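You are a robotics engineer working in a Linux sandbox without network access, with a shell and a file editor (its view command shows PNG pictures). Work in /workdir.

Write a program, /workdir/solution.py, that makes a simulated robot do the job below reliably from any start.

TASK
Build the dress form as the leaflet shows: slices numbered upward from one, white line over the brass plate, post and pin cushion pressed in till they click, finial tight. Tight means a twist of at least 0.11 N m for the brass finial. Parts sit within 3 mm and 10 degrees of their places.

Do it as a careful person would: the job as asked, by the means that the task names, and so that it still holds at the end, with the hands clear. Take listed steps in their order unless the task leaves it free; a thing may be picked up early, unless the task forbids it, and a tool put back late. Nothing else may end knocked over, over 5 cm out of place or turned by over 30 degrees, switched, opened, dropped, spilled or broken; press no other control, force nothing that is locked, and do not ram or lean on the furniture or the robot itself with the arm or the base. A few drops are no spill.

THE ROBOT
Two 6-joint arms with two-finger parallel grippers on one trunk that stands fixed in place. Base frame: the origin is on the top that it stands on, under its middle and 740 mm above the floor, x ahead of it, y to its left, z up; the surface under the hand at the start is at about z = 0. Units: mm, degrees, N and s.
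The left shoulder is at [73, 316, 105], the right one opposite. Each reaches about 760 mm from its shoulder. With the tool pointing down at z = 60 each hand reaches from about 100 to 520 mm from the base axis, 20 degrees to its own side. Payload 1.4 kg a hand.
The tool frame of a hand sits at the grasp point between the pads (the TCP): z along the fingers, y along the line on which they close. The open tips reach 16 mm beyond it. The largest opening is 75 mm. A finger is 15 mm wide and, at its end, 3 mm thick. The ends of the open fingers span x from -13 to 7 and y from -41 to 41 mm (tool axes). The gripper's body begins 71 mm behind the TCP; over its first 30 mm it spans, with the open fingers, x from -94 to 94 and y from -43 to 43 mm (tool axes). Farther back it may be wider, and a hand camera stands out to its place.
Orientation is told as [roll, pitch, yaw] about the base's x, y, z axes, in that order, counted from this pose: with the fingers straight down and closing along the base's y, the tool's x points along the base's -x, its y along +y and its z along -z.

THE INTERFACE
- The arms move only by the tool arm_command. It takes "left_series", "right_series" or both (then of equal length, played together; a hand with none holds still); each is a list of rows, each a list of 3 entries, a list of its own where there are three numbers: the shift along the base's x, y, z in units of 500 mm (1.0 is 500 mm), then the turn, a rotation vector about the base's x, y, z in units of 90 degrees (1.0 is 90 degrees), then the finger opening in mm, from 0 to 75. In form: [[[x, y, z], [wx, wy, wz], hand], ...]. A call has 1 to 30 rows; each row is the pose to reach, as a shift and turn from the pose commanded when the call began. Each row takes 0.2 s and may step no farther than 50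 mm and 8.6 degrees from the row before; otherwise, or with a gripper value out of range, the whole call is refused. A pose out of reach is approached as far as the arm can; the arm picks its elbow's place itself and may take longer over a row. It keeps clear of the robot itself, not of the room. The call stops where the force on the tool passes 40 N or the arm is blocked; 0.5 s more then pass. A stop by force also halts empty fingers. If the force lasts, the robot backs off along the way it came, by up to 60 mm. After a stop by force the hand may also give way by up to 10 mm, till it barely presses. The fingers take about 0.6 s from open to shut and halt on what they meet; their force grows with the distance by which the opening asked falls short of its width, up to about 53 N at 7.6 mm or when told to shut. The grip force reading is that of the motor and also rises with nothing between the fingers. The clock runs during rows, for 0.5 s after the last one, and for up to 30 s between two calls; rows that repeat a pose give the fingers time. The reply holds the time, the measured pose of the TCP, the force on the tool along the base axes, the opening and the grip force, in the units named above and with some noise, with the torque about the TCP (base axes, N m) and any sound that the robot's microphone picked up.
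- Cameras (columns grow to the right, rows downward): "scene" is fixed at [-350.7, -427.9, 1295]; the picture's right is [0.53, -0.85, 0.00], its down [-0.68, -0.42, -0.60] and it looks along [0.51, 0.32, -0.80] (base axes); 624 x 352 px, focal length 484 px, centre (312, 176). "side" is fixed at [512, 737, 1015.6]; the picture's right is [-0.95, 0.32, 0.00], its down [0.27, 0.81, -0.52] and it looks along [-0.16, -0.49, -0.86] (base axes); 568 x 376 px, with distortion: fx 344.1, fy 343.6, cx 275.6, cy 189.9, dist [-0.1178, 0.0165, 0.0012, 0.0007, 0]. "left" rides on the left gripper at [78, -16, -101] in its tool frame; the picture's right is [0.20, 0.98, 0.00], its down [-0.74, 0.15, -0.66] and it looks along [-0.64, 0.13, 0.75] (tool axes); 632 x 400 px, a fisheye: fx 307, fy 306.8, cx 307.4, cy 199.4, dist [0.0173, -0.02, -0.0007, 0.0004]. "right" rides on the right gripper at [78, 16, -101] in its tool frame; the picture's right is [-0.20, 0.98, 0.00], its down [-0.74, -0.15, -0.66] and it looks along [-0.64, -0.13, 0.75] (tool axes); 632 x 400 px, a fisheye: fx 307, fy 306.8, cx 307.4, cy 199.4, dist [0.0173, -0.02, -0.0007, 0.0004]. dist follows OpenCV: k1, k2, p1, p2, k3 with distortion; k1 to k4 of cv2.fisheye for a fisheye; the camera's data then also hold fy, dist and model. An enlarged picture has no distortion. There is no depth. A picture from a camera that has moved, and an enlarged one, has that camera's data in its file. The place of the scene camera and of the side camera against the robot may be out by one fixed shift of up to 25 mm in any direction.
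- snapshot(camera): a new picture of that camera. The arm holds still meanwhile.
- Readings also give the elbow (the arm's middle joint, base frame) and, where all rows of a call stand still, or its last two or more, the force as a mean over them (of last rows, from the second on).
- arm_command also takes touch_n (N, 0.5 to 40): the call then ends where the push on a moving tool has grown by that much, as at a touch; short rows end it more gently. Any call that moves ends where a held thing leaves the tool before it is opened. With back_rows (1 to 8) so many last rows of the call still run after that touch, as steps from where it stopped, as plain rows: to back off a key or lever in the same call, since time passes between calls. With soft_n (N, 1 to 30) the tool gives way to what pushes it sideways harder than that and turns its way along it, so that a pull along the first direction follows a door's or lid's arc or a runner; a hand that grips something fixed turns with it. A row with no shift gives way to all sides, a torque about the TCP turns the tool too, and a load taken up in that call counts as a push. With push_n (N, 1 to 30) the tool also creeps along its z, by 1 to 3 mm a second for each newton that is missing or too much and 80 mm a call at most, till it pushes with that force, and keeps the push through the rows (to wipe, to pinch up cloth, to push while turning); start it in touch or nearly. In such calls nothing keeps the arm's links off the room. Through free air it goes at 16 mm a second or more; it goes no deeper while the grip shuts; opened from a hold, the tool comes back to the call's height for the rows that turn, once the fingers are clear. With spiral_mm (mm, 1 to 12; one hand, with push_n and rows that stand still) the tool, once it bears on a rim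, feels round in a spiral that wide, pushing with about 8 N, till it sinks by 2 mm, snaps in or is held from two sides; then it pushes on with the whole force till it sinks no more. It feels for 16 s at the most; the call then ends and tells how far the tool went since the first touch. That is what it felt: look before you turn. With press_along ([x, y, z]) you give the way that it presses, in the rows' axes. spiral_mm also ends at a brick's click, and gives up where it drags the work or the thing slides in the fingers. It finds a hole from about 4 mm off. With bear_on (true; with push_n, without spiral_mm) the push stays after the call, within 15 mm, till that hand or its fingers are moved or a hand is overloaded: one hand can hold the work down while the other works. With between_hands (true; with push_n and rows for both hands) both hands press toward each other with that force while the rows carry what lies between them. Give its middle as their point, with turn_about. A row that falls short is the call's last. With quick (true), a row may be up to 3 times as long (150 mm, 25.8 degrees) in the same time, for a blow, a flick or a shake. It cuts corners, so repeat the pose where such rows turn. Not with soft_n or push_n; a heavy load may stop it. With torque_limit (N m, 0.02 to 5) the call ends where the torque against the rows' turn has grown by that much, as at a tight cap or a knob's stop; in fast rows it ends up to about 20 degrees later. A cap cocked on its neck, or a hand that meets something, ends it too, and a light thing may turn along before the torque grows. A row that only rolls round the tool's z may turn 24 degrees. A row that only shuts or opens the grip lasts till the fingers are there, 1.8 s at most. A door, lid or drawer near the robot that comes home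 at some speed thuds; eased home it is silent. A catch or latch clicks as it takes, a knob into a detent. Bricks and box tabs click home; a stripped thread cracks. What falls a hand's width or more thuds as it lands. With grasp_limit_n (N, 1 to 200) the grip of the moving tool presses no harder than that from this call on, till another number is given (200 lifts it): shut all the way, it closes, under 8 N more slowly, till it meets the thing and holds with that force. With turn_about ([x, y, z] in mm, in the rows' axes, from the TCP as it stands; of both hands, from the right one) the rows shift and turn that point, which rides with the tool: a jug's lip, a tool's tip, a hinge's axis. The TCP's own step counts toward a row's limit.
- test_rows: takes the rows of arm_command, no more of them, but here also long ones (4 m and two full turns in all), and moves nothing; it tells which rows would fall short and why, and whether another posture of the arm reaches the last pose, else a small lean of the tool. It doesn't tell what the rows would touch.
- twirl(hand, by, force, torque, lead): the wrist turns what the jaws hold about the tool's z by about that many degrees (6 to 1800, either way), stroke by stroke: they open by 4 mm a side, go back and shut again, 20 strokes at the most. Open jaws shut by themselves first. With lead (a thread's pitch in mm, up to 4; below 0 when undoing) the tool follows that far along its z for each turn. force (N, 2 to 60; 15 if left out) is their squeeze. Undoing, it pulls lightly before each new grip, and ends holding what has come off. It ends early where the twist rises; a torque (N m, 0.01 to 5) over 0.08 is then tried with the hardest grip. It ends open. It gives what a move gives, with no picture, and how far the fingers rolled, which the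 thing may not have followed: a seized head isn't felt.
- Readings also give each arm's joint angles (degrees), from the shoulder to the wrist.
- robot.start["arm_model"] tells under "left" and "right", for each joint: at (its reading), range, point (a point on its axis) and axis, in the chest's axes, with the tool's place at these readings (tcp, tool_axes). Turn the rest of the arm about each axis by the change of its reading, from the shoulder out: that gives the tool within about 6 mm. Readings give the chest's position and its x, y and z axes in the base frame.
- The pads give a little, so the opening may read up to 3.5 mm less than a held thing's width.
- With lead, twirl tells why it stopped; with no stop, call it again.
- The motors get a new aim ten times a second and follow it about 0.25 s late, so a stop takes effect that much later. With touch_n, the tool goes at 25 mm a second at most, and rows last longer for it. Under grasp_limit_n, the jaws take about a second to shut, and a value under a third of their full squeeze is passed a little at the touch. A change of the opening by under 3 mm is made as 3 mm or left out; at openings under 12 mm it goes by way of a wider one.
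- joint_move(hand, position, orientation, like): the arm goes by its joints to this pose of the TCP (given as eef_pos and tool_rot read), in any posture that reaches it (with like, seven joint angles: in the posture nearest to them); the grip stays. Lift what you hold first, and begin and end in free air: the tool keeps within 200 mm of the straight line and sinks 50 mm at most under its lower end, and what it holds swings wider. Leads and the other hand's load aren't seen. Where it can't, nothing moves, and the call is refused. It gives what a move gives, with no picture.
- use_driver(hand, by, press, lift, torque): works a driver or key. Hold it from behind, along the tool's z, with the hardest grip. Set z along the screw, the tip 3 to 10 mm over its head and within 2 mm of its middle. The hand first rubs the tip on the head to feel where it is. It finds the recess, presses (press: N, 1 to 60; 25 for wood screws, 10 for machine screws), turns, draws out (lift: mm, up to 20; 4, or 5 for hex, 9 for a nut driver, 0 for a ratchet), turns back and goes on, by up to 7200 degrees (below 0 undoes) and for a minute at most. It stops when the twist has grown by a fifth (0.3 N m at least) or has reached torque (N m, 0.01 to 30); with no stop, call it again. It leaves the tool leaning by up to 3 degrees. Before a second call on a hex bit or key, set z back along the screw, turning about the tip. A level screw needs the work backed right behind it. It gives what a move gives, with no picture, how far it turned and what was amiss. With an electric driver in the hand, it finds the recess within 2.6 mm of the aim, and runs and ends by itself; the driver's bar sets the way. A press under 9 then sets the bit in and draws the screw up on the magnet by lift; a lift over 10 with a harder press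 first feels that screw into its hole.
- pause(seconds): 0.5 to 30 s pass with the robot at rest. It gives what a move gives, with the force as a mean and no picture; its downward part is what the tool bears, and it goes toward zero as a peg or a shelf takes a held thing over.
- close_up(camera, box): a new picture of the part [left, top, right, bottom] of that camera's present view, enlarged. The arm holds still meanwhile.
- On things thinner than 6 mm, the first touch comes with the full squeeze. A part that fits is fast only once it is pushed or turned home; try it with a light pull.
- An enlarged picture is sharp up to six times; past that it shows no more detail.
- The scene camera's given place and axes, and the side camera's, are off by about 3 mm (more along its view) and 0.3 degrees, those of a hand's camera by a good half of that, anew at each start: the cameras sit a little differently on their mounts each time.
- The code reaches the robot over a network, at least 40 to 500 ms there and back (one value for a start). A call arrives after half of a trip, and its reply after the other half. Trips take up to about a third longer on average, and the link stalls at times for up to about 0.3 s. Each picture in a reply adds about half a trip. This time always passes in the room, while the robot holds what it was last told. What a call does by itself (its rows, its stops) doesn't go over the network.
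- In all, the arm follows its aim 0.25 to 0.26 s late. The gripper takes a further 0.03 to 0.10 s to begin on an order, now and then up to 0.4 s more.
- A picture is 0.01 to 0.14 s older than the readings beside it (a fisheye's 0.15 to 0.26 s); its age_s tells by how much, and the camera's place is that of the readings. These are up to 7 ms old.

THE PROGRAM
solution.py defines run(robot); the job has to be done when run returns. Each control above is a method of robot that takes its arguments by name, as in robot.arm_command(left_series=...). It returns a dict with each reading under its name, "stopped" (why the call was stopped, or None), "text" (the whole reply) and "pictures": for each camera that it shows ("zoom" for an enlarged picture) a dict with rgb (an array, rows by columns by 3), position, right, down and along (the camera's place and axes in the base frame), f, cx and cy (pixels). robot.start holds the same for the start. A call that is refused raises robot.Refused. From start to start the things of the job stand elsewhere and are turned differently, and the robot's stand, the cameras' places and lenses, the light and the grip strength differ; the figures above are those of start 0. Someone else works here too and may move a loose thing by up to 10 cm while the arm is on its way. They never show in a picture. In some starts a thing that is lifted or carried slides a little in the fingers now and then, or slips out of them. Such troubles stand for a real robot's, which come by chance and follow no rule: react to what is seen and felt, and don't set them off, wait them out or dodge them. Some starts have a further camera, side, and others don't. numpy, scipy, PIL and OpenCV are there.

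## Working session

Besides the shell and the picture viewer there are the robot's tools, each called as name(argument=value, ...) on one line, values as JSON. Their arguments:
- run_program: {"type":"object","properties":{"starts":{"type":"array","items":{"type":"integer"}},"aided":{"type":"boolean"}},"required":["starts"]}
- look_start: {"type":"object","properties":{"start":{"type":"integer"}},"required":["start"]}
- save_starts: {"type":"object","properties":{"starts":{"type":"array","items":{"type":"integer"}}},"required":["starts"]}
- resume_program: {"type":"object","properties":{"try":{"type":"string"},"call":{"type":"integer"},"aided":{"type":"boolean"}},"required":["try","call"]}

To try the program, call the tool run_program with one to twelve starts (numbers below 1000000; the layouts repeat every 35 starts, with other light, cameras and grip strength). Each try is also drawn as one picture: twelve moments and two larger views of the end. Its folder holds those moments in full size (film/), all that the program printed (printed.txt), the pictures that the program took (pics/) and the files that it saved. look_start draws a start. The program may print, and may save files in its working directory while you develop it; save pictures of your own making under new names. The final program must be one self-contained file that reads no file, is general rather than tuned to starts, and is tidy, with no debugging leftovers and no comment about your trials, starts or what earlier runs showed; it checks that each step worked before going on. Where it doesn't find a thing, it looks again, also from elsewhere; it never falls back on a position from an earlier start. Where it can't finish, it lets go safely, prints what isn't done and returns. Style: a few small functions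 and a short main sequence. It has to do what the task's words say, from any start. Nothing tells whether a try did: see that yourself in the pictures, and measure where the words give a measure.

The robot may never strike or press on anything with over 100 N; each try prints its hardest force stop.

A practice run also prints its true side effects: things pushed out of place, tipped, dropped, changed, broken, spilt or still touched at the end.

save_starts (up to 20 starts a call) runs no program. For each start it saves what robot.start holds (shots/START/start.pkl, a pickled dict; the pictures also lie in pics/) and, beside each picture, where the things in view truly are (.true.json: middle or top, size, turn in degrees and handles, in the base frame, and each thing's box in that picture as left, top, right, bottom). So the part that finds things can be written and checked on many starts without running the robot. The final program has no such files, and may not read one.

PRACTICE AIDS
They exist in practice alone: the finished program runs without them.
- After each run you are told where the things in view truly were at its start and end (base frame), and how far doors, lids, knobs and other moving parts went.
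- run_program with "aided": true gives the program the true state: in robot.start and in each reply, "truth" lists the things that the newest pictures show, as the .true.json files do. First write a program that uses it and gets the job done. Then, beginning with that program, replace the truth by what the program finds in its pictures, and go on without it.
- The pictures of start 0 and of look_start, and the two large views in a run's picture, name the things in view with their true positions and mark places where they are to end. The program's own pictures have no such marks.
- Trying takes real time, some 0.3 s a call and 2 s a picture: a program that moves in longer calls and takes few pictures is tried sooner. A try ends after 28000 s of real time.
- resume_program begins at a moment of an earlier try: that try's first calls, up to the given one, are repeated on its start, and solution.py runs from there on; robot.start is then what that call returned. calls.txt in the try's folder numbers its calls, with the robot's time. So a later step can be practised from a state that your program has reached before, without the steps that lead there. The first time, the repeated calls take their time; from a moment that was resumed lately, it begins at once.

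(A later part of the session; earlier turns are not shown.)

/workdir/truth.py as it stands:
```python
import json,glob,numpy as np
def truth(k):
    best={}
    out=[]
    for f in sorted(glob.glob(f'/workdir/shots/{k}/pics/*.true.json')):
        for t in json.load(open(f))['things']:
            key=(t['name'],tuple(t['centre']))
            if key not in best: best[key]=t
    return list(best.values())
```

```bash
cd /workdir && awk '$2>340 && $2<760' runs/048_start55/calls.txt | awk '{printf "%s:%s:%s ", $1,$2,substr($4,1,1)} END{print ""}'; ls runs/048_start55/pics | grep png | tr '\n' ' ' | sed 's/.png//g' | cut -c1-1500; ls runs/048_start55/film; cat devlib.py dev/trace.py dev/full.py dev/guard.py build.py
```

```text
122:340.1:c 123:345.8:a 124:346.0:c 125:346.2:c 126:351.8:a 127:355.5:a 128:355.6:c 129:357.2:a 130:358.3:a 131:359.3:a 132:360.4:a 133:361.4:a 134:362.4:a 135:364.3:a 136:365.9:a 137:370.8:a 138:372.0:a 139:373.9:a 140:374.0:c 141:378.5:a 142:383.0:a 143:384.0:a 144:385.1:a 145:386.1:a 146:387.1:a 147:388.2:a 148:389.2:a 149:389.4:c 150:391.0:a 151:392.0:a 152:393.1:a 153:394.2:a 154:395.4:a 155:396.5:a 156:398.1:a 157:399.2:a 158:400.2:a 159:401.5:a 160:403.3:a 161:403.4:c 162:408.8:a 163:415.0:a 164:415.2:c 165:416.3:a 166:417.4:a 167:418.4:a 168:419.4:a 169:420.5:a 170:421.5:a 171:421.7:c 172:422.0:c 173:423.3:a 174:424.4:a 175:425.4:a 176:425.6:c 177:425.9:c 178:427.0:a 179:427.9:a 180:428.7:a 181:429.6:a 182:430.4:a 183:432.0:a 184:433.5:a 185:434.9:a 186:436.4:a 187:437.8:a 188:439.2:a 189:440.7:a 190:442.1:a 191:446.7:a 192:448.2:a 193:450.4:a 194:450.5:c 195:453.1:a 196:453.7:c 197:454.8:a 198:455.9:a 199:456.9:a 200:458.0:a 201:459.0:a 202:460.1:a 203:460.2:c 204:460.5:c 205:461.8:a 206:462.9:a 207:463.9:a 208:464.0:c 209:464.3:c 210:465.4:a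 211:466.3:a 212:467.1:a 213:468.0:a 214:468.8:a 215:469.8:a 216:470.6:a 217:472.3:a 218:473.7:a 219:475.2:a 220:476.2:a 221:478.5:a 222:478.6:c 223:481.1:a 224:481.6:c 225:483.2:a 226:484.3:a 227:485.3:a 228:486.4:a 229:487.4:a 230:488.4:a 231:488.6:c 232:489.1:c 233:490.4:a 234:491.5:a 235:492.5:a 236:493.6:a 237:494.6:a 238:495.6:a 239:495.8:c 240:496.1:c 241:497.4:a 242:498.4:a 243:499.5:a 244:500.5:a 245:501.6:a 246:502.6:a 247:502.8:c 248:503.2:c 249:505.0:a 250:506.1:a 251:507.1:a 252:508.2:a 253:509.2:a 254:510.2:a 255:510.4:c 256:510.9:c 257:513.2:a 258:517.5:a 259:518.3:a 260:524.0:a 261:526.5:a 262:526.6:c 263:529.1:a 264:530.7:a 265:532.2:a 266:533.6:a 267:534.9:a 268:536.1:a 269:538.1:a 270:539.3:a 271:541.6:a 272:541.8:c 273:543.8:a 274:549.9:a 275:550.0:c 276:554.2:a 277:554.4:c 278:559.8:a 279:560.0:c 280:563.3:a 281:563.5:c 282:597.2:a 283:597.3:c 284:602.9:a 285:603.1:c 286:609.3:a 287:610.9:a 288:611.0:c 289:617.1:a 290:617.2:c 291:650.5:a 292:650.6:c 293:654.8:a 294:654.9:c 295:660.3:a 296:660.4:c 297:667.0:a 298:667.2:c 299:701.9:a 300:702.0:c 301:705.8:a 302:705.9:c 303:711.1:a 304:711.3:c 305:717.0:a 306:717.2:c 307:751.9:a 308:752.0:c 309:756.5:a 310:756.6:c 
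000_left 000_right 000_scene 000_side 003_left 007_left 010_left 012_left 015_left 018_left 020_left 023_left 025_left 028_left 031_left 033_left 036_left 040_right 044_right 047_right 049_right 052_right 055_right 057_right 060_right 062_right 065_right 067_right 070_right 072_right 077_left 079_left 082_left 084_left 087_left 089_left 092_left 094_left 100_zoom 102_zoom 106_zoom 109_zoom 112_zoom 115_zoom 118_zoom 120_zoom 122_zoom 125_zoom 127_zoom 129_zoom 132_zoom 134_zoom 136_zoom 139_zoom 140_zoom 141_zoom 142_zoom 143_zoom 145_zoom 149_zoom 151_zoom 153_zoom 156_zoom 157_zoom 160_zoom 173_zoom 183_zoom 195_zoom 199_zoom 206_zoom 207_zoom 211_zoom 212_zoom 230_zoom 233_zoom 240_zoom 241_zoom 245_zoom 246_zoom 260_zoom 262_zoom 269_zoom 270_zoom 277_zoom 278_zoom 285_zoom 286_zoom 294_zoom 295_zoom 301_zoom 312_zoom 315_zoom 317_zoom 319_zoom 322_zoom 325_zoom 327_zoom 330_zoom 332_zoom 335_zoom 337_zoom 339_zoom 341_zoom 344_zoom 346_zoom 348_zoom 350_zoom 353_zoom 355_zoom 357_zoom 359_zoom 362_zoom 364_zoom 368_zoom 370_zoom 373_zoom 376_zoom 379_zoom 381_zoom 384_zoom 386_zoom 388_zoom 390_zoom 392_zoom 394_zoom 396_zoom 398_zoom 401_zoom 402_zoom 403_zoom 404_zoom 405_zoom 407_zoom 409_zoom 411_zoom 414_zoom 419_zoom 422_zoom 424_zoom 426_zoom 429_zoom 431_zoom 433_zoom 436_zoom 440_zoom 442_zoom 444_zoom 446_zoom 448_zoom 450_zoom 452_zoom 454_zoom 457_zoom 461_zoom 463_zoom 465_zoom 468_zoom 470_zoom 473_zoom 475_zoom 480_zoom 483_zoom 485_zoom 487_zoom 490_zoom 
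00_0s.png
01_41s.png
02_83s.png
03_149s.png
04_245s.png
05_346s.png
06_478s.png
07_702s.png
08_926s.png
09_1154s.png
10_1353s.png
11_1552s.png
import pickle, glob, os, numpy as np, cv2
import lib
from lib import *
from truth import truth
class R: pass
def mk(d):
    p=Picture.__new__(Picture); p.__dict__.update(d); p._smoothed={}; return p
def load(k, redo=False):
    cache=f'/workdir/data/cal{k}.pkl'
    f=sorted(glob.glob(f'/workdir/runs/*_start{k}/survey.pkl'))[0]
    start,ds=pickle.load(open(f,'rb'))
    r=R(); r.start=start
    arms=[Arm(r,'left'),Arm(r,'right')]
    if os.path.exists(cache) and not redo:
        errs,ds,points=pickle.load(open(cache,'rb'))
        for a,e in zip(arms,errs): a.errors=e
        pics=[mk(d) for d in ds]
    else:
        pics=[mk(d) for d in ds]
        points=calibrate(arms,pics)
        for p in pics: p._free=None
        pickle.dump(([a.errors for a in arms],[p.__dict__ for p in pics],points),open(cache,'wb'))
    return arms,pics,points
def save(name,rgb):
    cv2.imwrite(f'/workdir/v/{name}.png',np.ascontiguousarray(np.clip(rgb,0,255).astype(np.uint8)[...,::-1]))
def mosaic(pics,xs,ys,z):
    P=np.stack([*np.meshgrid(xs,ys,indexing='ij'),np.full((len(xs),len(ys)),float(z))],-1)
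    best=np.zeros(P.shape[:2]); img=np.zeros(P.shape,np.float32)
    for p in pics:
        px=p.project(P); d=P-p.eye
        res=p.focal[0]/norm(d)*np.abs(unit(d)[...,2])*p.shows(px)
        m=res>best; img[m]=p.colours(px)[m]; best=np.maximum(best,res)
    return img

class M:
    def __init__(s,shape,discs=()): s.shape,s.discs=shape,discs
def draw(model,pose,pic,size=None,crop=None):
    im=pic.rgb.copy(); k=1
    pts=in_sight(model.shape,apply(inv(pose),pic.eye),model.discs)[0]
    px=pic.project(apply(pose,pts))
    if crop:
        c=pic.project(apply(pose,model.shape[:,:3].mean(0))); h=max(12,crop*pic.focal[0]/norm(pose[:3,3]-pic.eye)); k=size/(2*h)
        A=np.array([[k,0,size/2-k*c[0]],[0,k,size/2-k*c[1]]]); im=cv2.warpAffine(im,A,(size,size),flags=cv2.INTER_CUBIC); px=px@A[:,:2].T+A[:,2]
    elif size:
        k=size/im.shape[1]; im=cv2.resize(im,None,fx=k,fy=k,interpolation=cv2.INTER_AREA); px=(px+.5)*k-.5
    for u,v in px: cv2.circle(im,(int(u*16),int(v*16)),16,(0,255,255),-1,cv2.LINE_AA,4)
    return im
def sheet(name,ims,C):
    ims=list(ims)
    while len(ims)%C: ims.append(0*ims[0])
    save(name,np.vstack([np.hstack(ims[i:i+C]) for i in range(0,len(ims),C)]))
def text(im,s,row=0):
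    cv2.putText(im,s,(3,13+14*row),0,.45,(255,255,0),1,cv2.LINE_AA); return im
np.set_printoptions(suppress=True,linewidth=220,precision=2)
def getlog(n,k='*'):
    f=open(glob.glob(f'/workdir/runs/{n:03d}_start{k}/log.pkl')[0],'rb'); out=[]
    def pic(d):
        p=mk(d)
        if p.rgb.ndim<3: p.rgb=cv2.imdecode(p.rgb,1)
        if 'mask' in d: p._free=np.unpackbits(d['mask'])[:p.rgb.shape[0]*p.rgb.shape[1]].reshape(p.rgb.shape[:2])>0
        return p
    while True:
        try: t,d,m=pickle.load(f)
        except EOFError: return out
        if 'side' in m: m['side']=pic(m['side'])
        out.append((t,pic(d),m))
KIT={p.name:p for p in kit()+[base_plate()]}
def overlay(pic,items,size=400):
    im=pic.rgb.copy(); im[~pic.free]=(im[~pic.free]*.6+[30,0,0]).astype(np.uint8)
    k=size/im.shape[1]; im=cv2.resize(im,(size,int(im.shape[0]*k)),interpolation=cv2.INTER_AREA)
    for (model,pose),c in zip(items,[(0,255,255),(255,255,0),(255,0,255)]*20):
        px=(pic.project(apply(pose,in_sight(model.shape,apply(inv(pose),pic.eye),model.discs)[0]))+.5)*k-.5
        for u,v in px: cv2.circle(im,(int(u*16),int(v*16)),12,c,-1,cv2.LINE_AA,4)
    out=np.zeros((size,size,3),np.uint8); out[:len(im)]=im[:size]
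    return out
def show(n,idx,k='*',size=400,C=4,name='a'):
    L=getlog(n,k); ims=[]
    for i in idx:
        t,p,m=L[i]; items=[(KIT[m['part']],m['pose'])] if 'pose' in m else []
        if 'target' in m: items.append((KIT[m['target'][0]],m['target'][1]))
        for q in [p]+([m['side']] if 'side' in m else []): ims.append(text(overlay(q,items,size),f"#{i} {t} {m.get('part')} {m.get('score',0):.2f}"))
    sheet(name,ims,C)
lib.trace=lambda *a,**k: print('  ',*a,k or '')
def bench_for(k):
    arms,pics,P=load(k)
    b=Bench(arms[0].robot); b.arms=arms
    return b,pics,P
def mapped(k,redo=False):
    b,pics,P=bench_for(k); f=f'/workdir/data/map{k}.pkl'
    if redo or not os.path.exists(f):
        map_table(b,pics,P); pickle.dump((b.arms[0].stand,b.centre,b.wood,b.floor.heights,b.fixed.heights,b.sheet),open(f,'wb'))
    else:
        L,b.centre,b.wood,fl,fx,b.sheet=pickle.load(open(f,'rb')); b.floor,b.fixed=Ground(fl),Ground(fx)
        for a in b.arms: a.stand=L
        for p in pics: p.pose=L@p.pose
    return b,pics
STARTS=(0,2,4,5,7,8,9,12,13,16,17,18)
def true_parts(k):
    """name -> (middle, truth entry) in the calibrated frame"""
    s=pickle.load(open('/workdir/data/gauge.pkl','rb'))[k]; out={}
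    for t in truth(k):
        c=np.array(t['centre'],float); w=(c[0]+1j*c[1])*s[0]+s[1]
        if 'slice' in t['name']:
            cands=[n for n in range(1,13) if ['blue','pink','yellow','green'][(n-1)%4] in t['name']]
            n='slice %d'%min(cands,key=lambda n: abs(np.ptp(KIT[f'slice {n}'].solid[:,1])-t['size'][0])+abs(np.ptp(KIT[f'slice {n}'].solid[:,0])-t['size'][1]))
        else: n=next((m for m in ('neck ring','collar','stem','neck','cushion','finial','post') if m in t['name']),t['name'])
        out[n]=(np.array([w.real,w.imag,c[2]]),dict(t,yaw=t['yaw']+np.degrees(np.angle(s[0]))))
    return out
def searched(k):
    b,pics=mapped(k); f=f'/tmp/search{k}.pkl'; c=b.centre
    if os.path.exists(f):
        L=pickle.load(open(f,'rb')); oh=lib.overhead; it=iter(L); lib.overhead=lambda *a:next(it); S=Search(b,pics,c,560,.34); lib.overhead=oh
    else:
        oh=lib.overhead; L=[]; lib.overhead=lambda *a:(L.append(oh(*a)),L[-1])[1]; S=Search(b,pics,c,560,.34); lib.overhead=oh; pickle.dump(L,open(f,'wb'))
    return b,pics,S
def ckpt(n,k,call=None):
    import gzip
    fs=sorted(glob.glob(f'/workdir/runs/{n:03d}_start{k}/ckpt_{call or "*"}_*.pkz'),key=lambda f:int(f.split('_')[-2]))
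    s=pickle.load(gzip.open(fs[-1],'rb')); r=R(); r.start={**s['start'][1],'pictures':s['start'][2]}; b=Bench(r)
    un=lambda o: Ground(o[1]) if o[0]=='Ground' else o[1]
    for a,d in zip(b.arms,s['arms']):
        a.__dict__.update({k:un(v) for k,v in d.items()}); T=links(a.aim,a.foot)[-1]; q=a.aim
        a.reply={**r.start,a.name+'_eef_pos':T[:3,3],a.name+'_tool_rot':Rotation.from_matrix(T[:3,:3]@DOWN).as_euler('xyz',degrees=True),a.name+'_joint angles':[-a.side*q[0],q[1],0,q[2],q[3],90+a.side*q[4],a.side*q[5]]}
    b.__dict__.update({k:un(v) for k,v in s['bench'].items()})
    for p,d in zip(b.parts+[b.base],s['parts']): p.__dict__.update(d)
    return b
_L={}
def log(n,k):
    if (n,k) not in _L: _L.clear(); _L[n,k]=getlog(n,k)
    return _L[n,k]
def shows(items,size=300,C=4):
    ims=[]
    for n,k,i in items:
        t,p,m=log(n,k)[i]; it=[(KIT[m['part']],m['pose'])] if 'pose' in m else []
        ims.append(text(overlay(p,it,size),f"{k}#{i} {t} {m.get('part')} {m.get('score',0):.2f}"))
    sheet('a',ims,C)
LOG, FORCED = [], {}
OUT = open("trace.txt", "w")


def trace(tag, what, **more):
    import pickle
    np.set_printoptions(suppress=True, precision=1, linewidth=250)
    if isinstance(what, Picture):
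        strip = lambda p: {**p.__dict__, "_free": None, "_original": None, "mask": np.packbits(p.free), "rgb": cv2.imencode(".jpg", p.rgb, [1, 97, cv2.IMWRITE_JPEG_SAMPLING_FACTOR, cv2.IMWRITE_JPEG_SAMPLING_FACTOR_444])[1]}
        if "side" in more:
            more["side"] = strip(more["side"])
        with open("log.pkl", "ab") as f:
            pickle.dump((tag, strip(what), more), f)
        line = f"#{len(LOG)} {tag} {more.get('part')} score {more.get('score', 0):.2f}"
        LOG.append(tag)
        if "pose" in more:
            line += f" at {more['pose'][:3, 3]} lean {lean(more['pose']):.0f}"
        if "was" in more:
            line += f" moved {(more['pose'] - more['was'])[:3, 3]} {rotvec(more['pose'] @ inv(more['was']))}"
        if "target" in more:
            line += f" | {more['target'][0]} {more['target'][1][:3, 3]} {more['target'][2]:.2f}"
    elif isinstance(what, Arm):
        line = f"{tag} {what.name} t={what.reply.get('t')} {what.pose[:3, 3]} F{what.value('wrist_force')} gap {what.value('finger_gap')} " + " ".join(
            f"{k}={np.round(v, 1) if not isinstance(v, str) else v}" for k, v in more.items())
    else:
        line = f"{tag} {what} {more}"
    print(line, file=OUT, flush=True)




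class Counted:
    def __init__(self, robot, first=0):
        self._robot, self.calls, self.last = robot, first, robot.start
        self.start, self.Refused = robot.start, robot.Refused

    def __getattr__(self, name):
        def call(**k):
            reply = getattr(self._robot, name)(**k)
            self.calls += 1
            self.last = reply if "left_eef_pos" in reply else self.last
            heard = [l for l in reply.get("text", "").splitlines() if l.startswith("heard")]
            if "out of reach" in reply.get("text", ""):
                print("!! short", self.calls, [l[:400] for l in reply["text"].splitlines() if "out of reach" in l], file=OUT, flush=True)
            if heard or reply.get("stopped"):
                print(f"!! call {self.calls} t={reply.get('t')} {heard} {reply.get('stopped')}", file=OUT, flush=True)
            return reply
        return call


def plain(o):
    if isinstance(o, Picture):
        return ("Picture", {**o.__dict__, "_free": None, "_smoothed": {}})
    if isinstance(o, Ground):
        return ("Ground", o.heights.astype(np.float16))
    return ("raw", o)


def unplain(o):
    if o[0] == "Picture":
        p = Picture.__new__(Picture)
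        p.__dict__.update(o[1])
        return p
    return Ground(o[1]) if o[0] == "Ground" else o[1]


def checkpoint(bench, name):
    import pickle, time
    robot = bench.arms[0].robot
    robot.pause(seconds=0.5)
    state = dict(calls=robot.calls, t=robot.last.get("t"), start=(robot.start["arm_model"], {k: v for k, v in robot.start.items() if k not in ("pictures", "truth")}, {n: robot.start["pictures"][n] for n in ("left", "right")}), key=list(robot.last["left_eef_pos"]) + list(robot.last["right_eef_pos"]), name=name,
                 arms=[{k: plain(v) for k, v in a.__dict__.items() if k not in ("robot", "reply", "load", "fisheye")} for a in bench.arms],
                 loads=[a.load and a.load.name for a in bench.arms],
                 bench={k: plain(v) for k, v in bench.__dict__.items() if isinstance(v, (Ground, float, int, np.ndarray))},
                 parts=[{k: v for k, v in p.__dict__.items() if k not in ("shape", "solid", "seat", "waist", "depth", "discs")} for p in bench.parts + [bench.base]])
    import gzip
    pickle.dump(state, gzip.open(f"ckpt_{robot.calls}_{state['t']}.pkz", "wb", 1))
    print(f"== checkpoint call {robot.calls} t={state['t']} cpu={time.process_time():.0f} before {name}", file=OUT, flush=True)


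def restored(robot):
    import pickle, glob, gzip
    now = robot.start
    forced = FORCED.get(round(now["t"]))
    for f in [forced[0]] if forced else sorted(glob.glob("/workdir/runs/*/ckpt_*.pkz"), reverse=True):
        if forced:
            state = pickle.load(gzip.open(f, "rb"))
            break
        if abs(float(f[:-4].split("_")[-1]) - now["t"]) > 0.3:
            continue
        state = pickle.load(gzip.open(f, "rb"))
        if abs(state["t"] - now["t"]) < 0.3 and np.abs(np.subtract(state["key"], list(now["left_eef_pos"]) + list(now["right_eef_pos"]))).max() < 1:
            break
    else:
        assert now["t"] < 5, "no checkpoint here"
        return None
    import os
    calls = [int(l.split()[0]) for l in open(os.path.dirname(f) + "/calls.txt") if "pause" in l and abs(float(l.split()[1]) - state["t"]) < 0.3]
    robot = Counted(robot, forced[1] if forced else calls[0])
    robot.start = {**state["start"][1], "pictures": state["start"][2]}
    bench = Bench(robot)
    for arm, d, load in zip(bench.arms, state["arms"], state["loads"]):
        arm.__dict__.update({k: unplain(v) for k, v in d.items()})
        arm.reply, arm.load = now, next((p for p in bench.parts if p.name == load), None)
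        if arm.aim.ndim == 2 or forced:
            arm.reckon()
    bench.__dict__.update({k: unplain(v) for k, v in state["bench"].items()})
    for p, d in zip(bench.parts + [bench.base], state["parts"]):
        p.__dict__.update(d)
    if forced:
        forced[2](bench)
    print("restored", f, state["name"], file=OUT, flush=True)
    return bench


_persist = persist


def persist(bench, step, *args, **k):
    import time
    trace("==", step.__name__, part=args and args[0].name, cpu=round(time.process_time()))
    _persist(bench, step, *args, **k)
    checkpoint(bench, f"after {step.__name__} {args and args[0].name}")


def run(robot):
    bench = restored(robot) or Bench(Counted(robot))
    try:
        if bench.centre is None:
            persist(bench, survey)
            import pickle
            pickle.dump((bench.arms[0].robot.start, [{**p.__dict__, "_free": None, "_smoothed": {}} for p in bench.pictures]), open("survey2.pkl", "wb"))
        if not bench.cushion.mounted:
            if not getattr(bench, "located", 0):
                bench.located = 1
                persist(bench, locate_all)
            if STOP == "locate":
                return
            persist(bench, clear_way)
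            persist(bench, turn_base)
        for part in bench.parts:
            if not part.mounted:
                persist(bench, mount, part)
            if part.name == STOP:
                return
        print("The dress form is built.")
    except Missing as reason:
        print(f"Giving up, as {reason}. Not mounted:", ", ".join(part.name for part in bench.parts if not part.mounted))
    leave(bench)
    trace("end", bench.arms[0], calls=bench.arms[0].robot.calls)


STOP = None


_run = run


def run(robot):
    import traceback
    try:
        _run(robot)
    except Exception as e:
        open("crash.txt", "w").write(traceback.format_exc())
        print("CRASH", repr(e)[:200])
import sys, glob
src=''.join(open(f).read() for f in sorted(glob.glob('/workdir/src/*.py')))
open('/workdir/lib.py','w').write(src)
tail=''.join(open(f).read() for f in sys.argv[1:])
open('/workdir/solution.py','w').write(src+('\n\n'+tail if tail else ''))
print(len(src.splitlines()),'lines')
```

```bash
cd /workdir && cat > pm.py <<'E'
import sys, cv2, glob, numpy as np
# pm.py RUNDIR cols size ids...
d,cols,size=sys.argv[1],int(sys.argv[2]),int(sys.argv[3]); ims=[]
for i in sys.argv[4:]:
    f=[g for g in glob.glob(f'runs/{d}/pics/*.png') if int(g.split('/')[-1].split('_')[0])==int(i)][0]
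    im=cv2.imread(f); k=size/max(im.shape[:2]); im=cv2.resize(im,None,fx=k,fy=k,interpolation=cv2.INTER_AREA)
    o=np.zeros((size,size,3),np.uint8); o[:im.shape[0],:im.shape[1]]=im; o=(255*(o/255.)**0.8).astype(np.uint8)
    cv2.putText(o,str(i),(3,15),0,.55,(0,255,255),1,cv2.LINE_AA); ims.append(o)
while len(ims)%cols: ims.append(0*ims[0])
cv2.imwrite('v/a.png',np.vstack([np.hstack(ims[i:i+cols]) for i in range(0,len(ims),cols)]))
E
python3 pm.py 048_start55 4 310 199 211 212 230 233 245 246 260 262 269 270 301
```

```text
(no output)
```

View /workdir/v/a.png

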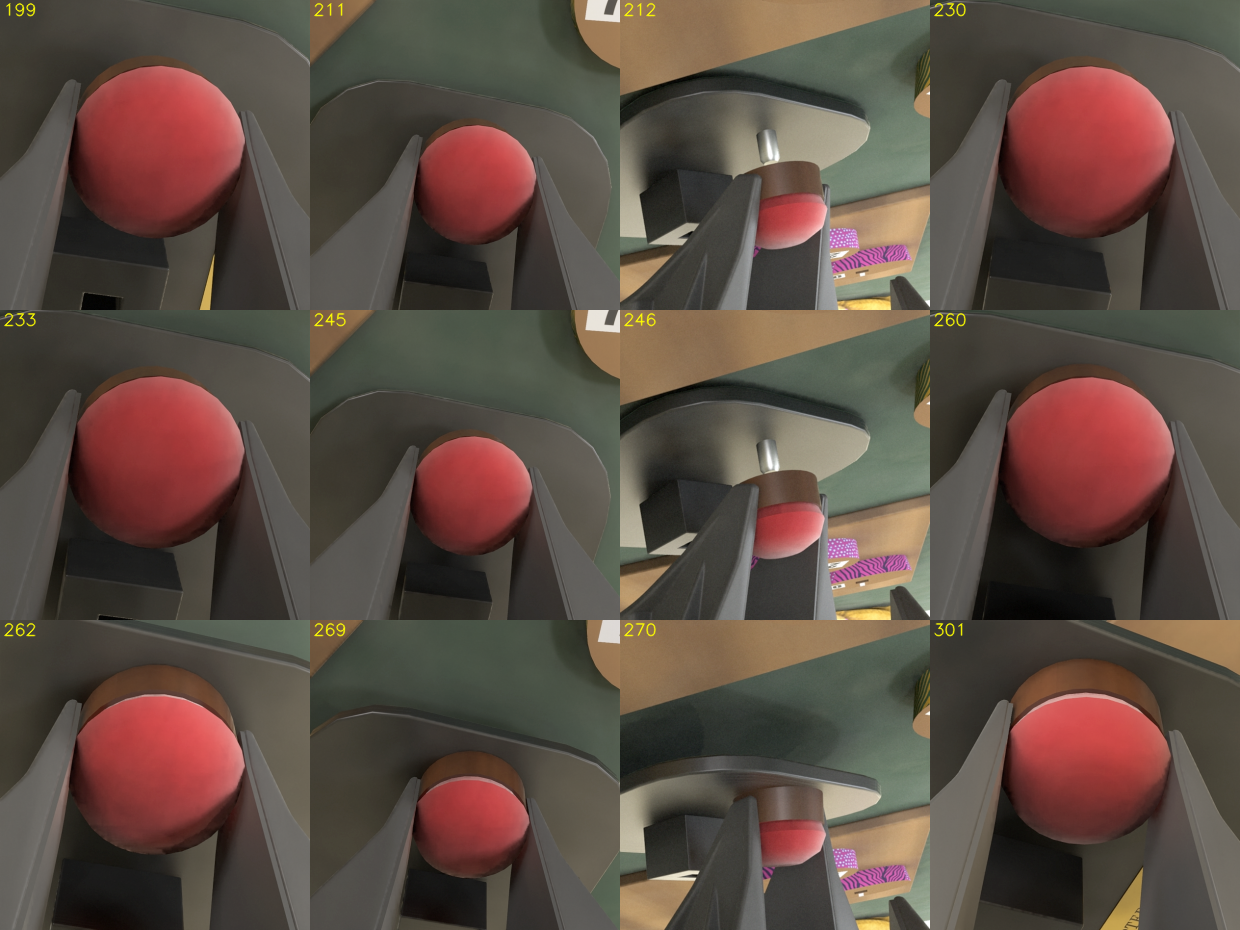

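View /workdir/runs/048_start31/film.png

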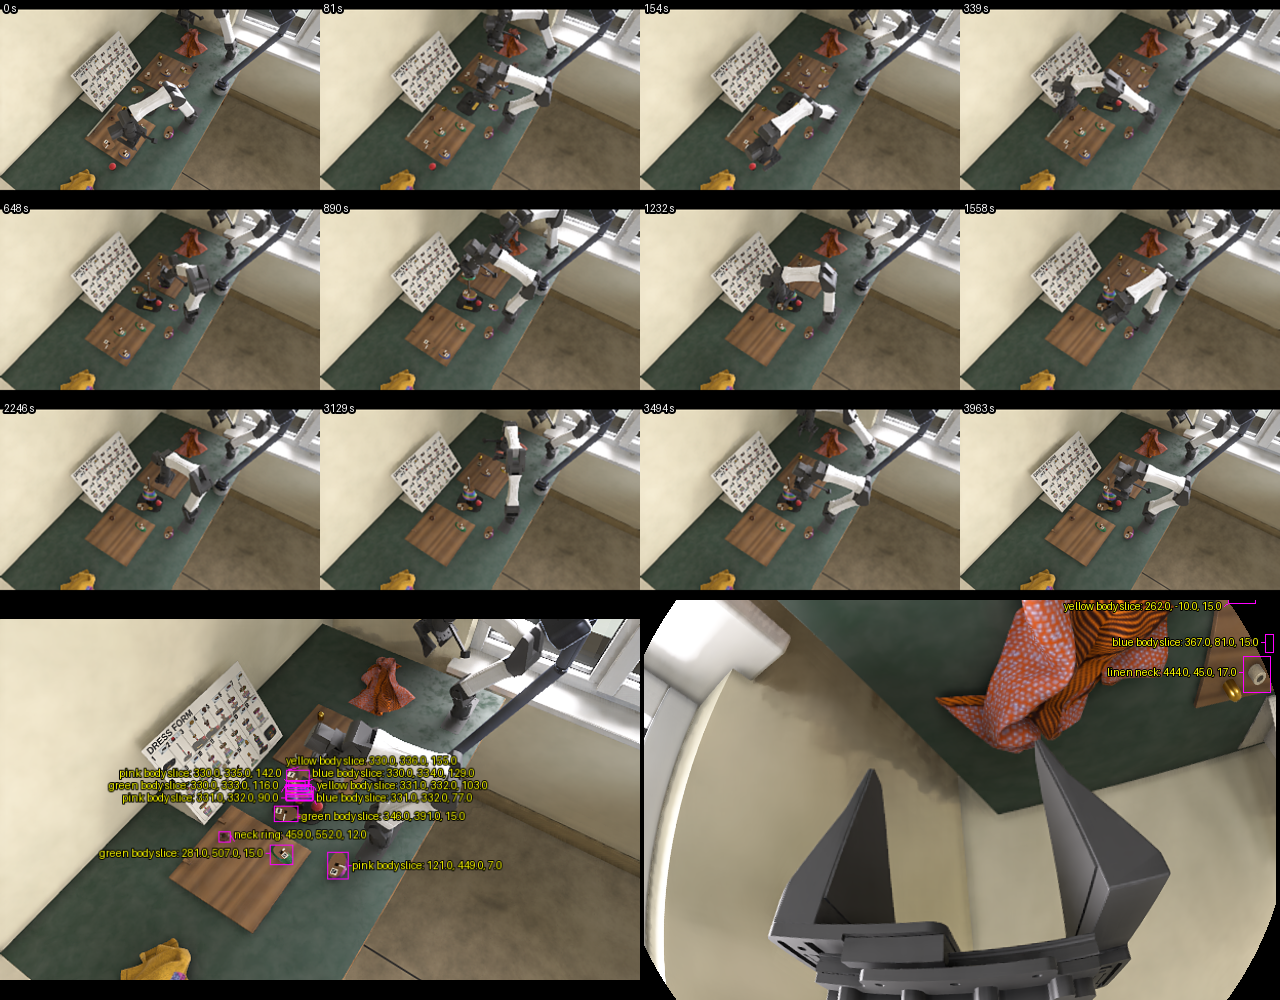

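View /workdir/runs/048_start34/film.png

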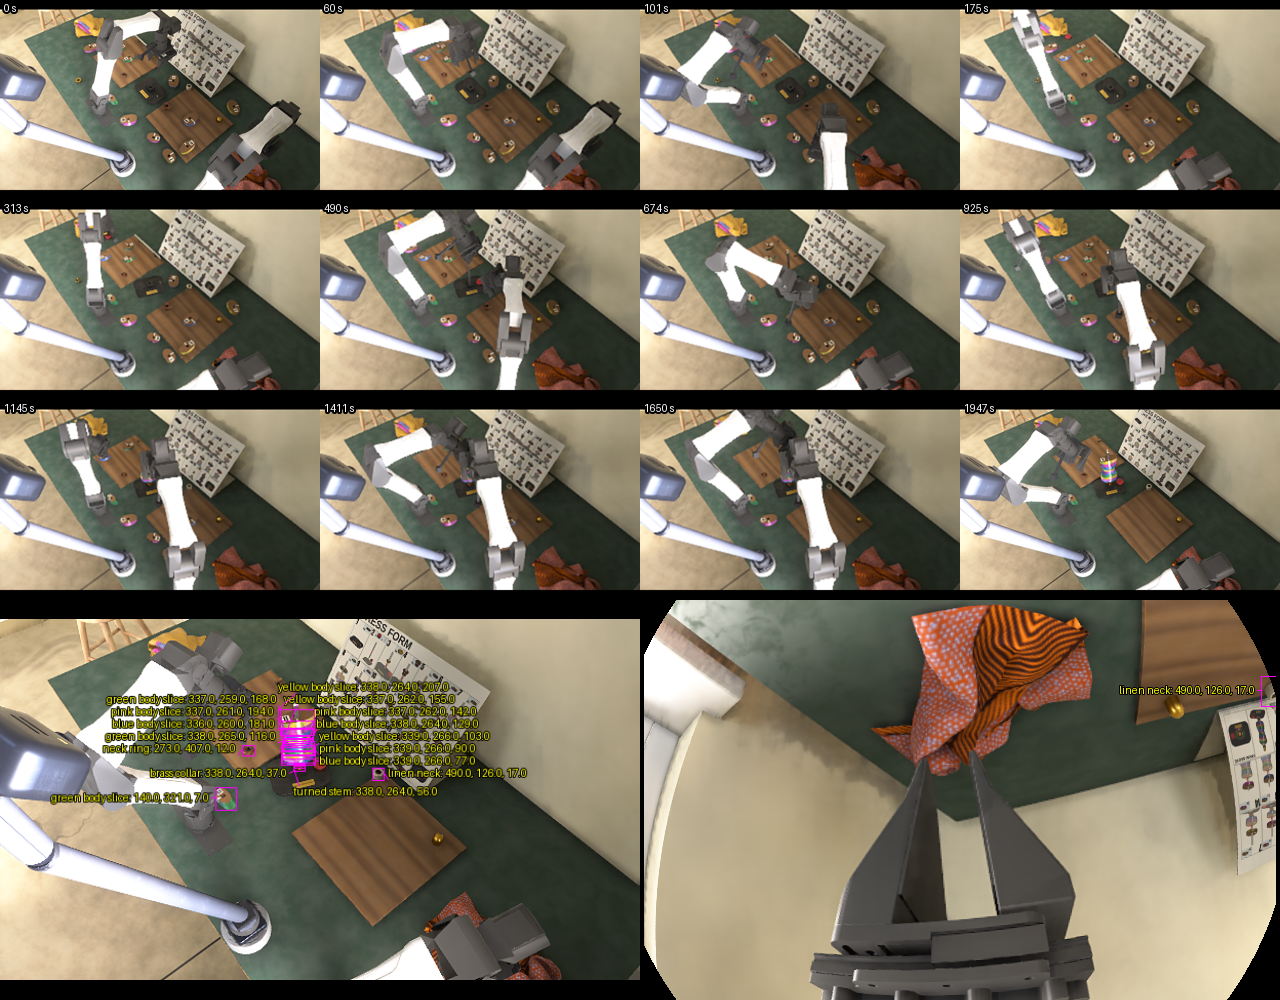

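```bash
cd /workdir && grep -h "heard" runs/04[0-7]*/trace.txt runs/03*/trace.txt | sed 's/.*\[\(.*\)\].*/\1/' | sed 's/[0-9.]\+/N/g' | sort | uniq -c | sort -rn | head -20; tail -32 runs/048_start34/calls.txt | awk '{printf "%s:%s:%s ", $1,$2,substr($4,1,1)} END{print ""}'
```

```text
    193 'heard: thud'
     85 'heard: snap'
      1 'heard: thud, thud, thud'
      1 'heard: thud, thud'
      1 'heard: pop'
948:1846.3:a 949:1847.7:a 950:1850.2:a 951:1850.9:c 952:1854.6:a 953:1858.2:a 954:1864.2:a 955:1866.3:a 956:1871.2:a 957:1871.5:c 958:1875.0:a 959:1882.3:a 960:1887.2:a 961:1887.5:c 962:1890.8:a 963:1894.3:a 964:1900.0:a 965:1900.3:c 966:1903.6:a 967:1907.8:a 968:1913.4:a 969:1913.9:c 970:1917.2:a 971:1920.7:a 972:1926.0:a 973:1926.3:c 974:1929.7:a 975:1933.5:a 976:1939.4:a 977:1939.8:c 978:1943.1:a 979:1947.3:a 
```

```bash
cd /workdir && cat > solution.py <<'E'
def run(robot):
    print(robot.start["text"]); print(robot.start["stopped"])
    raise SystemExit("probe only")
E
```

```text
(no output)
```

resume_program(try="048_start55", call=218)

```text
start 55: the program crashed; ended at 474 s after 0 calls; force stops 0; side effects: form foot is still touched; form cushion is still touched; picture: runs/049_start55/film.png
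truly, at the start (base frame, mm): brass collar middle [84.0, 492.0, 5.0], turned -169.0 degrees; turned stem middle [270.0, 168.0, 23.0], turned 119.0 degrees; blue body slice middle [240.0, 265.0, 15.0], turned 178.0 degrees; pink body slice middle [304.0, 594.0, 15.0], turned -19.0 degrees; yellow body slice middle [367.0, 282.0, 15.0], turned 0.0 degrees; green body slice middle [367.0, 696.0, 15.0], turned 0.0 degrees; blue body slice middle [336.0, 911.0, 7.0], turned 121.0 degrees; pink body slice middle [385.0, 25.0, 12.0], turned 98.0 degrees; yellow body slice middle [206.0, 395.0, 7.0], turned 135.0 degrees; green body slice middle [367.0, 795.0, 15.0], turned 180.0 degrees; blue body slice middle [367.0, 180.0, 15.0], turned 0.0 degrees; pink body slice middle [262.0, 698.0, 15.0], turned 180.0 degrees; yellow body slice middle [262.0, 90.0, 15.0], turned -180.0 degrees; green body slice middle [163.0, 487.0, 7.0], turned 26.0 degrees; linen neck middle [503.0, 145.0, 17.0], turned 32.0 degrees; neck ring middle [480.0, 505.0, 4.0], turned -95.0 degrees
truly, at the end (base frame, mm): brass collar middle [84.0, 492.0, 5.0], turned -169.0 degrees; turned stem middle [270.0, 168.0, 23.0], turned 119.0 degrees; blue body slice middle [240.0, 265.0, 15.0], turned 178.0 degrees; pink body slice middle [304.0, 594.0, 15.0], turned -19.0 degrees; yellow body slice middle [367.0, 282.0, 15.0], turned 0.0 degrees; green body slice middle [367.0, 696.0, 15.0], turned 0.0 degrees; blue body slice middle [336.0, 911.0, 7.0], turned 121.0 degrees; pink body slice middle [385.0, 25.0, 12.0], turned 98.0 degrees; yellow body slice middle [206.0, 395.0, 7.0], turned 135.0 degrees; green body slice middle [367.0, 795.0, 15.0], turned -180.0 degrees; blue body slice middle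 [367.0, 180.0, 15.0], turned 0.0 degrees; pink body slice middle [262.0, 698.0, 15.0], turned -180.0 degrees; yellow body slice middle [262.0, 90.0, 15.0], turned -180.0 degrees; green body slice middle [163.0, 487.0, 7.0], turned 26.0 degrees; linen neck middle [503.0, 145.0, 17.0], turned 32.0 degrees; neck ring middle [480.0, 505.0, 4.0], turned -95.0 degrees
t: 473.7
left_eef_pos: [289.1, 395.8, 20.2]
left_tool_rot: [4.9, 17.2, 39.6]
left_wrist_force: [1.7, 2.8, 15.1]
left_wrist_torque: [-0.24, -0.24, 0.06]
left_finger_gap: 35.3
left_gripper_force: 49.8
left_joint angles: [-24.9, 25.6, 0.0, 103.2, 69.0, 90.4, 14.0]
left_elbow: [182.0, 356.0, 343.1]
right_eef_pos: [284.6, 267.9, 129.3]
right_tool_rot: [-4.7, -54.6, 87.9]
right_wrist_force: [-0.7, -1.7, -0.1]
right_wrist_torque: [-0.01, -0.01, -0.03]
right_finger_gap: 74.9
right_gripper_force: 0.0
right_joint angles: [65.7, 40.5, 0.0, 63.4, 22.5, 76.7, -13.0]
right_elbow: [139.1, -125.0, 306.0]
left joints allow a turn about the tool's z of: [140.0, -100.0]
chest position: [-0.1, -0.1, 105.0]
chest axes: [[1.0, 0.0, 0.0002], [0.0, 1.0, 0.0002], [-0.0002, -0.0002, 1.0]]
heard: pop
None
probe only
```

```bash
cd /workdir && cp best_048.py solution.py; cat runs/049*/printed.txt; cat mockall.py; cat sub.py; cat e1.py | head -20
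```

```text
t: 473.7
left_eef_pos: [289.1, 395.8, 20.2]
left_tool_rot: [4.9, 17.2, 39.6]
left_wrist_force: [1.7, 2.8, 15.1]
left_wrist_torque: [-0.24, -0.24, 0.06]
left_finger_gap: 35.3
left_gripper_force: 49.8
left_joint angles: [-24.9, 25.6, 0.0, 103.2, 69.0, 90.4, 14.0]
left_elbow: [182.0, 356.0, 343.1]
right_eef_pos: [284.6, 267.9, 129.3]
right_tool_rot: [-4.7, -54.6, 87.9]
right_wrist_force: [-0.7, -1.7, -0.1]
right_wrist_torque: [-0.01, -0.01, -0.03]
right_finger_gap: 74.9
right_gripper_force: 0.0
right_joint angles: [65.7, 40.5, 0.0, 63.4, 22.5, 76.7, -13.0]
right_elbow: [139.1, -125.0, 306.0]
left joints allow a turn about the tool's z of: [140.0, -100.0]
chest position: [-0.1, -0.1, 105.0]
chest axes: [[1.0, 0.0, 0.0002], [0.0, 1.0, 0.0002], [-0.0002, -0.0002, 1.0]]
heard: pop
None
probe only
import sys,os,time,pickle,traceback
from mock import *
import devlib
def world(k,g,bench):
    b,_=devlib.mapped(k); F=pickle.load(open(f'/workdir/data/found{k}.pkl','rb'))
    for a,c in zip(bench.arms,b.arms): a.errors,a.stand=c.errors,c.stand
    bench.centre,bench.wood,bench.sheet=b.centre,b.wood,b.sheet; bench.floor,bench.fixed=g['Ground'](b.floor.heights),g['Ground'](b.fixed.heights)
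    for p in bench.parts+[bench.base]: p.pose=F[p.name]
    if bench.post.pose[1,2]>0: bench.post.pose=turned(bench.post.pose,UP*180,bench.post.middle)
def setup(k):
    os.makedirs(f'/tmp/mock{k}',exist_ok=True); os.chdir(f'/tmp/mock{k}')
    r=Mock(pickle.load(open(f'/workdir/shots/{k}/start.pkl','rb')))
    g={'__name__':'lib'}; exec(compile(open('/workdir/lib.py').read(),'/workdir/lib.py','exec'),g); fake(g,r)
    out=open('trace.txt','w'); notes=[]
    def trace(tag,what,**m):
        if tag in('restage','fetch','FAILED'): notes.append((tag,what,m)); print(tag,getattr(what,'name',what),m,file=out,flush=True)
        if tag=='FAILED': print(traceback.format_exc(),file=out,flush=True)
    g['trace']=trace; g['merit']=lambda *a:1.0; g['print']=lambda *a:notes.append(('print',' '.join(map(str,a)),0))
    st=g['stroke']; g['stroke']=lambda *a:(st(*a),True)[1]; fg=g['finial_gap']; g['finial_gap']=lambda *a:(fg(*a),2)[1]
    def seek(bench,part):
        if part.pose is None: part.pose=shifted(last[part.name],2*(part.hints[0][1]-apply(last[part.name],UP*part.height/2))*[1,1,0]); part.pose=g['grounded'](part,part.pose,bench.floor); part.hints=[]
    last={}; lose=g['Thing'].lose; g['Thing'].lose=lambda s,*h:(last.__setitem__(s.name,s.pose),lose(s,*h)); g['seek']=seek
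    g['examine_post']=lambda b:None; g['survey']=lambda bench:world(k,g,bench)
    return r,g,notes
if __name__=='__main__':
    for k in map(int,sys.argv[1:]):
        t=time.time(); r,g,notes=setup(k)
        try: g['run'](r)
        except Exception: traceback.print_exc(limit=-3)
        print(k,'calls',r.calls,f't{time.time()-t:.0f}','restaged:',[m['part'].replace('slice ','s') for tag,_,m in notes if tag=='restage'],
              'costly:',[(m['part'],round(m['cost'][0],1)) for tag,_,m in notes if tag=='fetch' and m['cost'][0]>7],sorted({w[:70] for tag,w,_ in notes if tag=='print'}),flush=True)
def sub(p, old, new):
    p=p if '/' in p or p.endswith('.py') else [f for f in __import__('glob').glob('/workdir/src/*.py') if f.split('/')[-1].startswith(p)][0]
    s=open(p).read(); assert s.count(old)==1,(p,old,s.count(old)); open(p,'w').write(s.replace(old,new))
def cut(p, start, end, new):
    """replace from the start marker up to (not including) the end marker"""
    p=[f for f in __import__('glob').glob('/workdir/src/*.py') if f.split('/')[-1].startswith(p)][0]
    s=open(p).read(); assert s.count(start)==1,(p,start,s.count(start)); i=s.index(start); j=s.index(end,i+1) if end else len(s)
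    open(p,'w').write(s[:i]+new+s[j:])
from sub import *
sub('j_job','''    return fit.pose if max(value, fit.score - 0.05) > 0.4 and''','''    enough = 0.46 if seated and height > SHOULDER_AT - 10 else 0.4
    return fit.pose if max(value, fit.score - 0.05) > enough and''')
```

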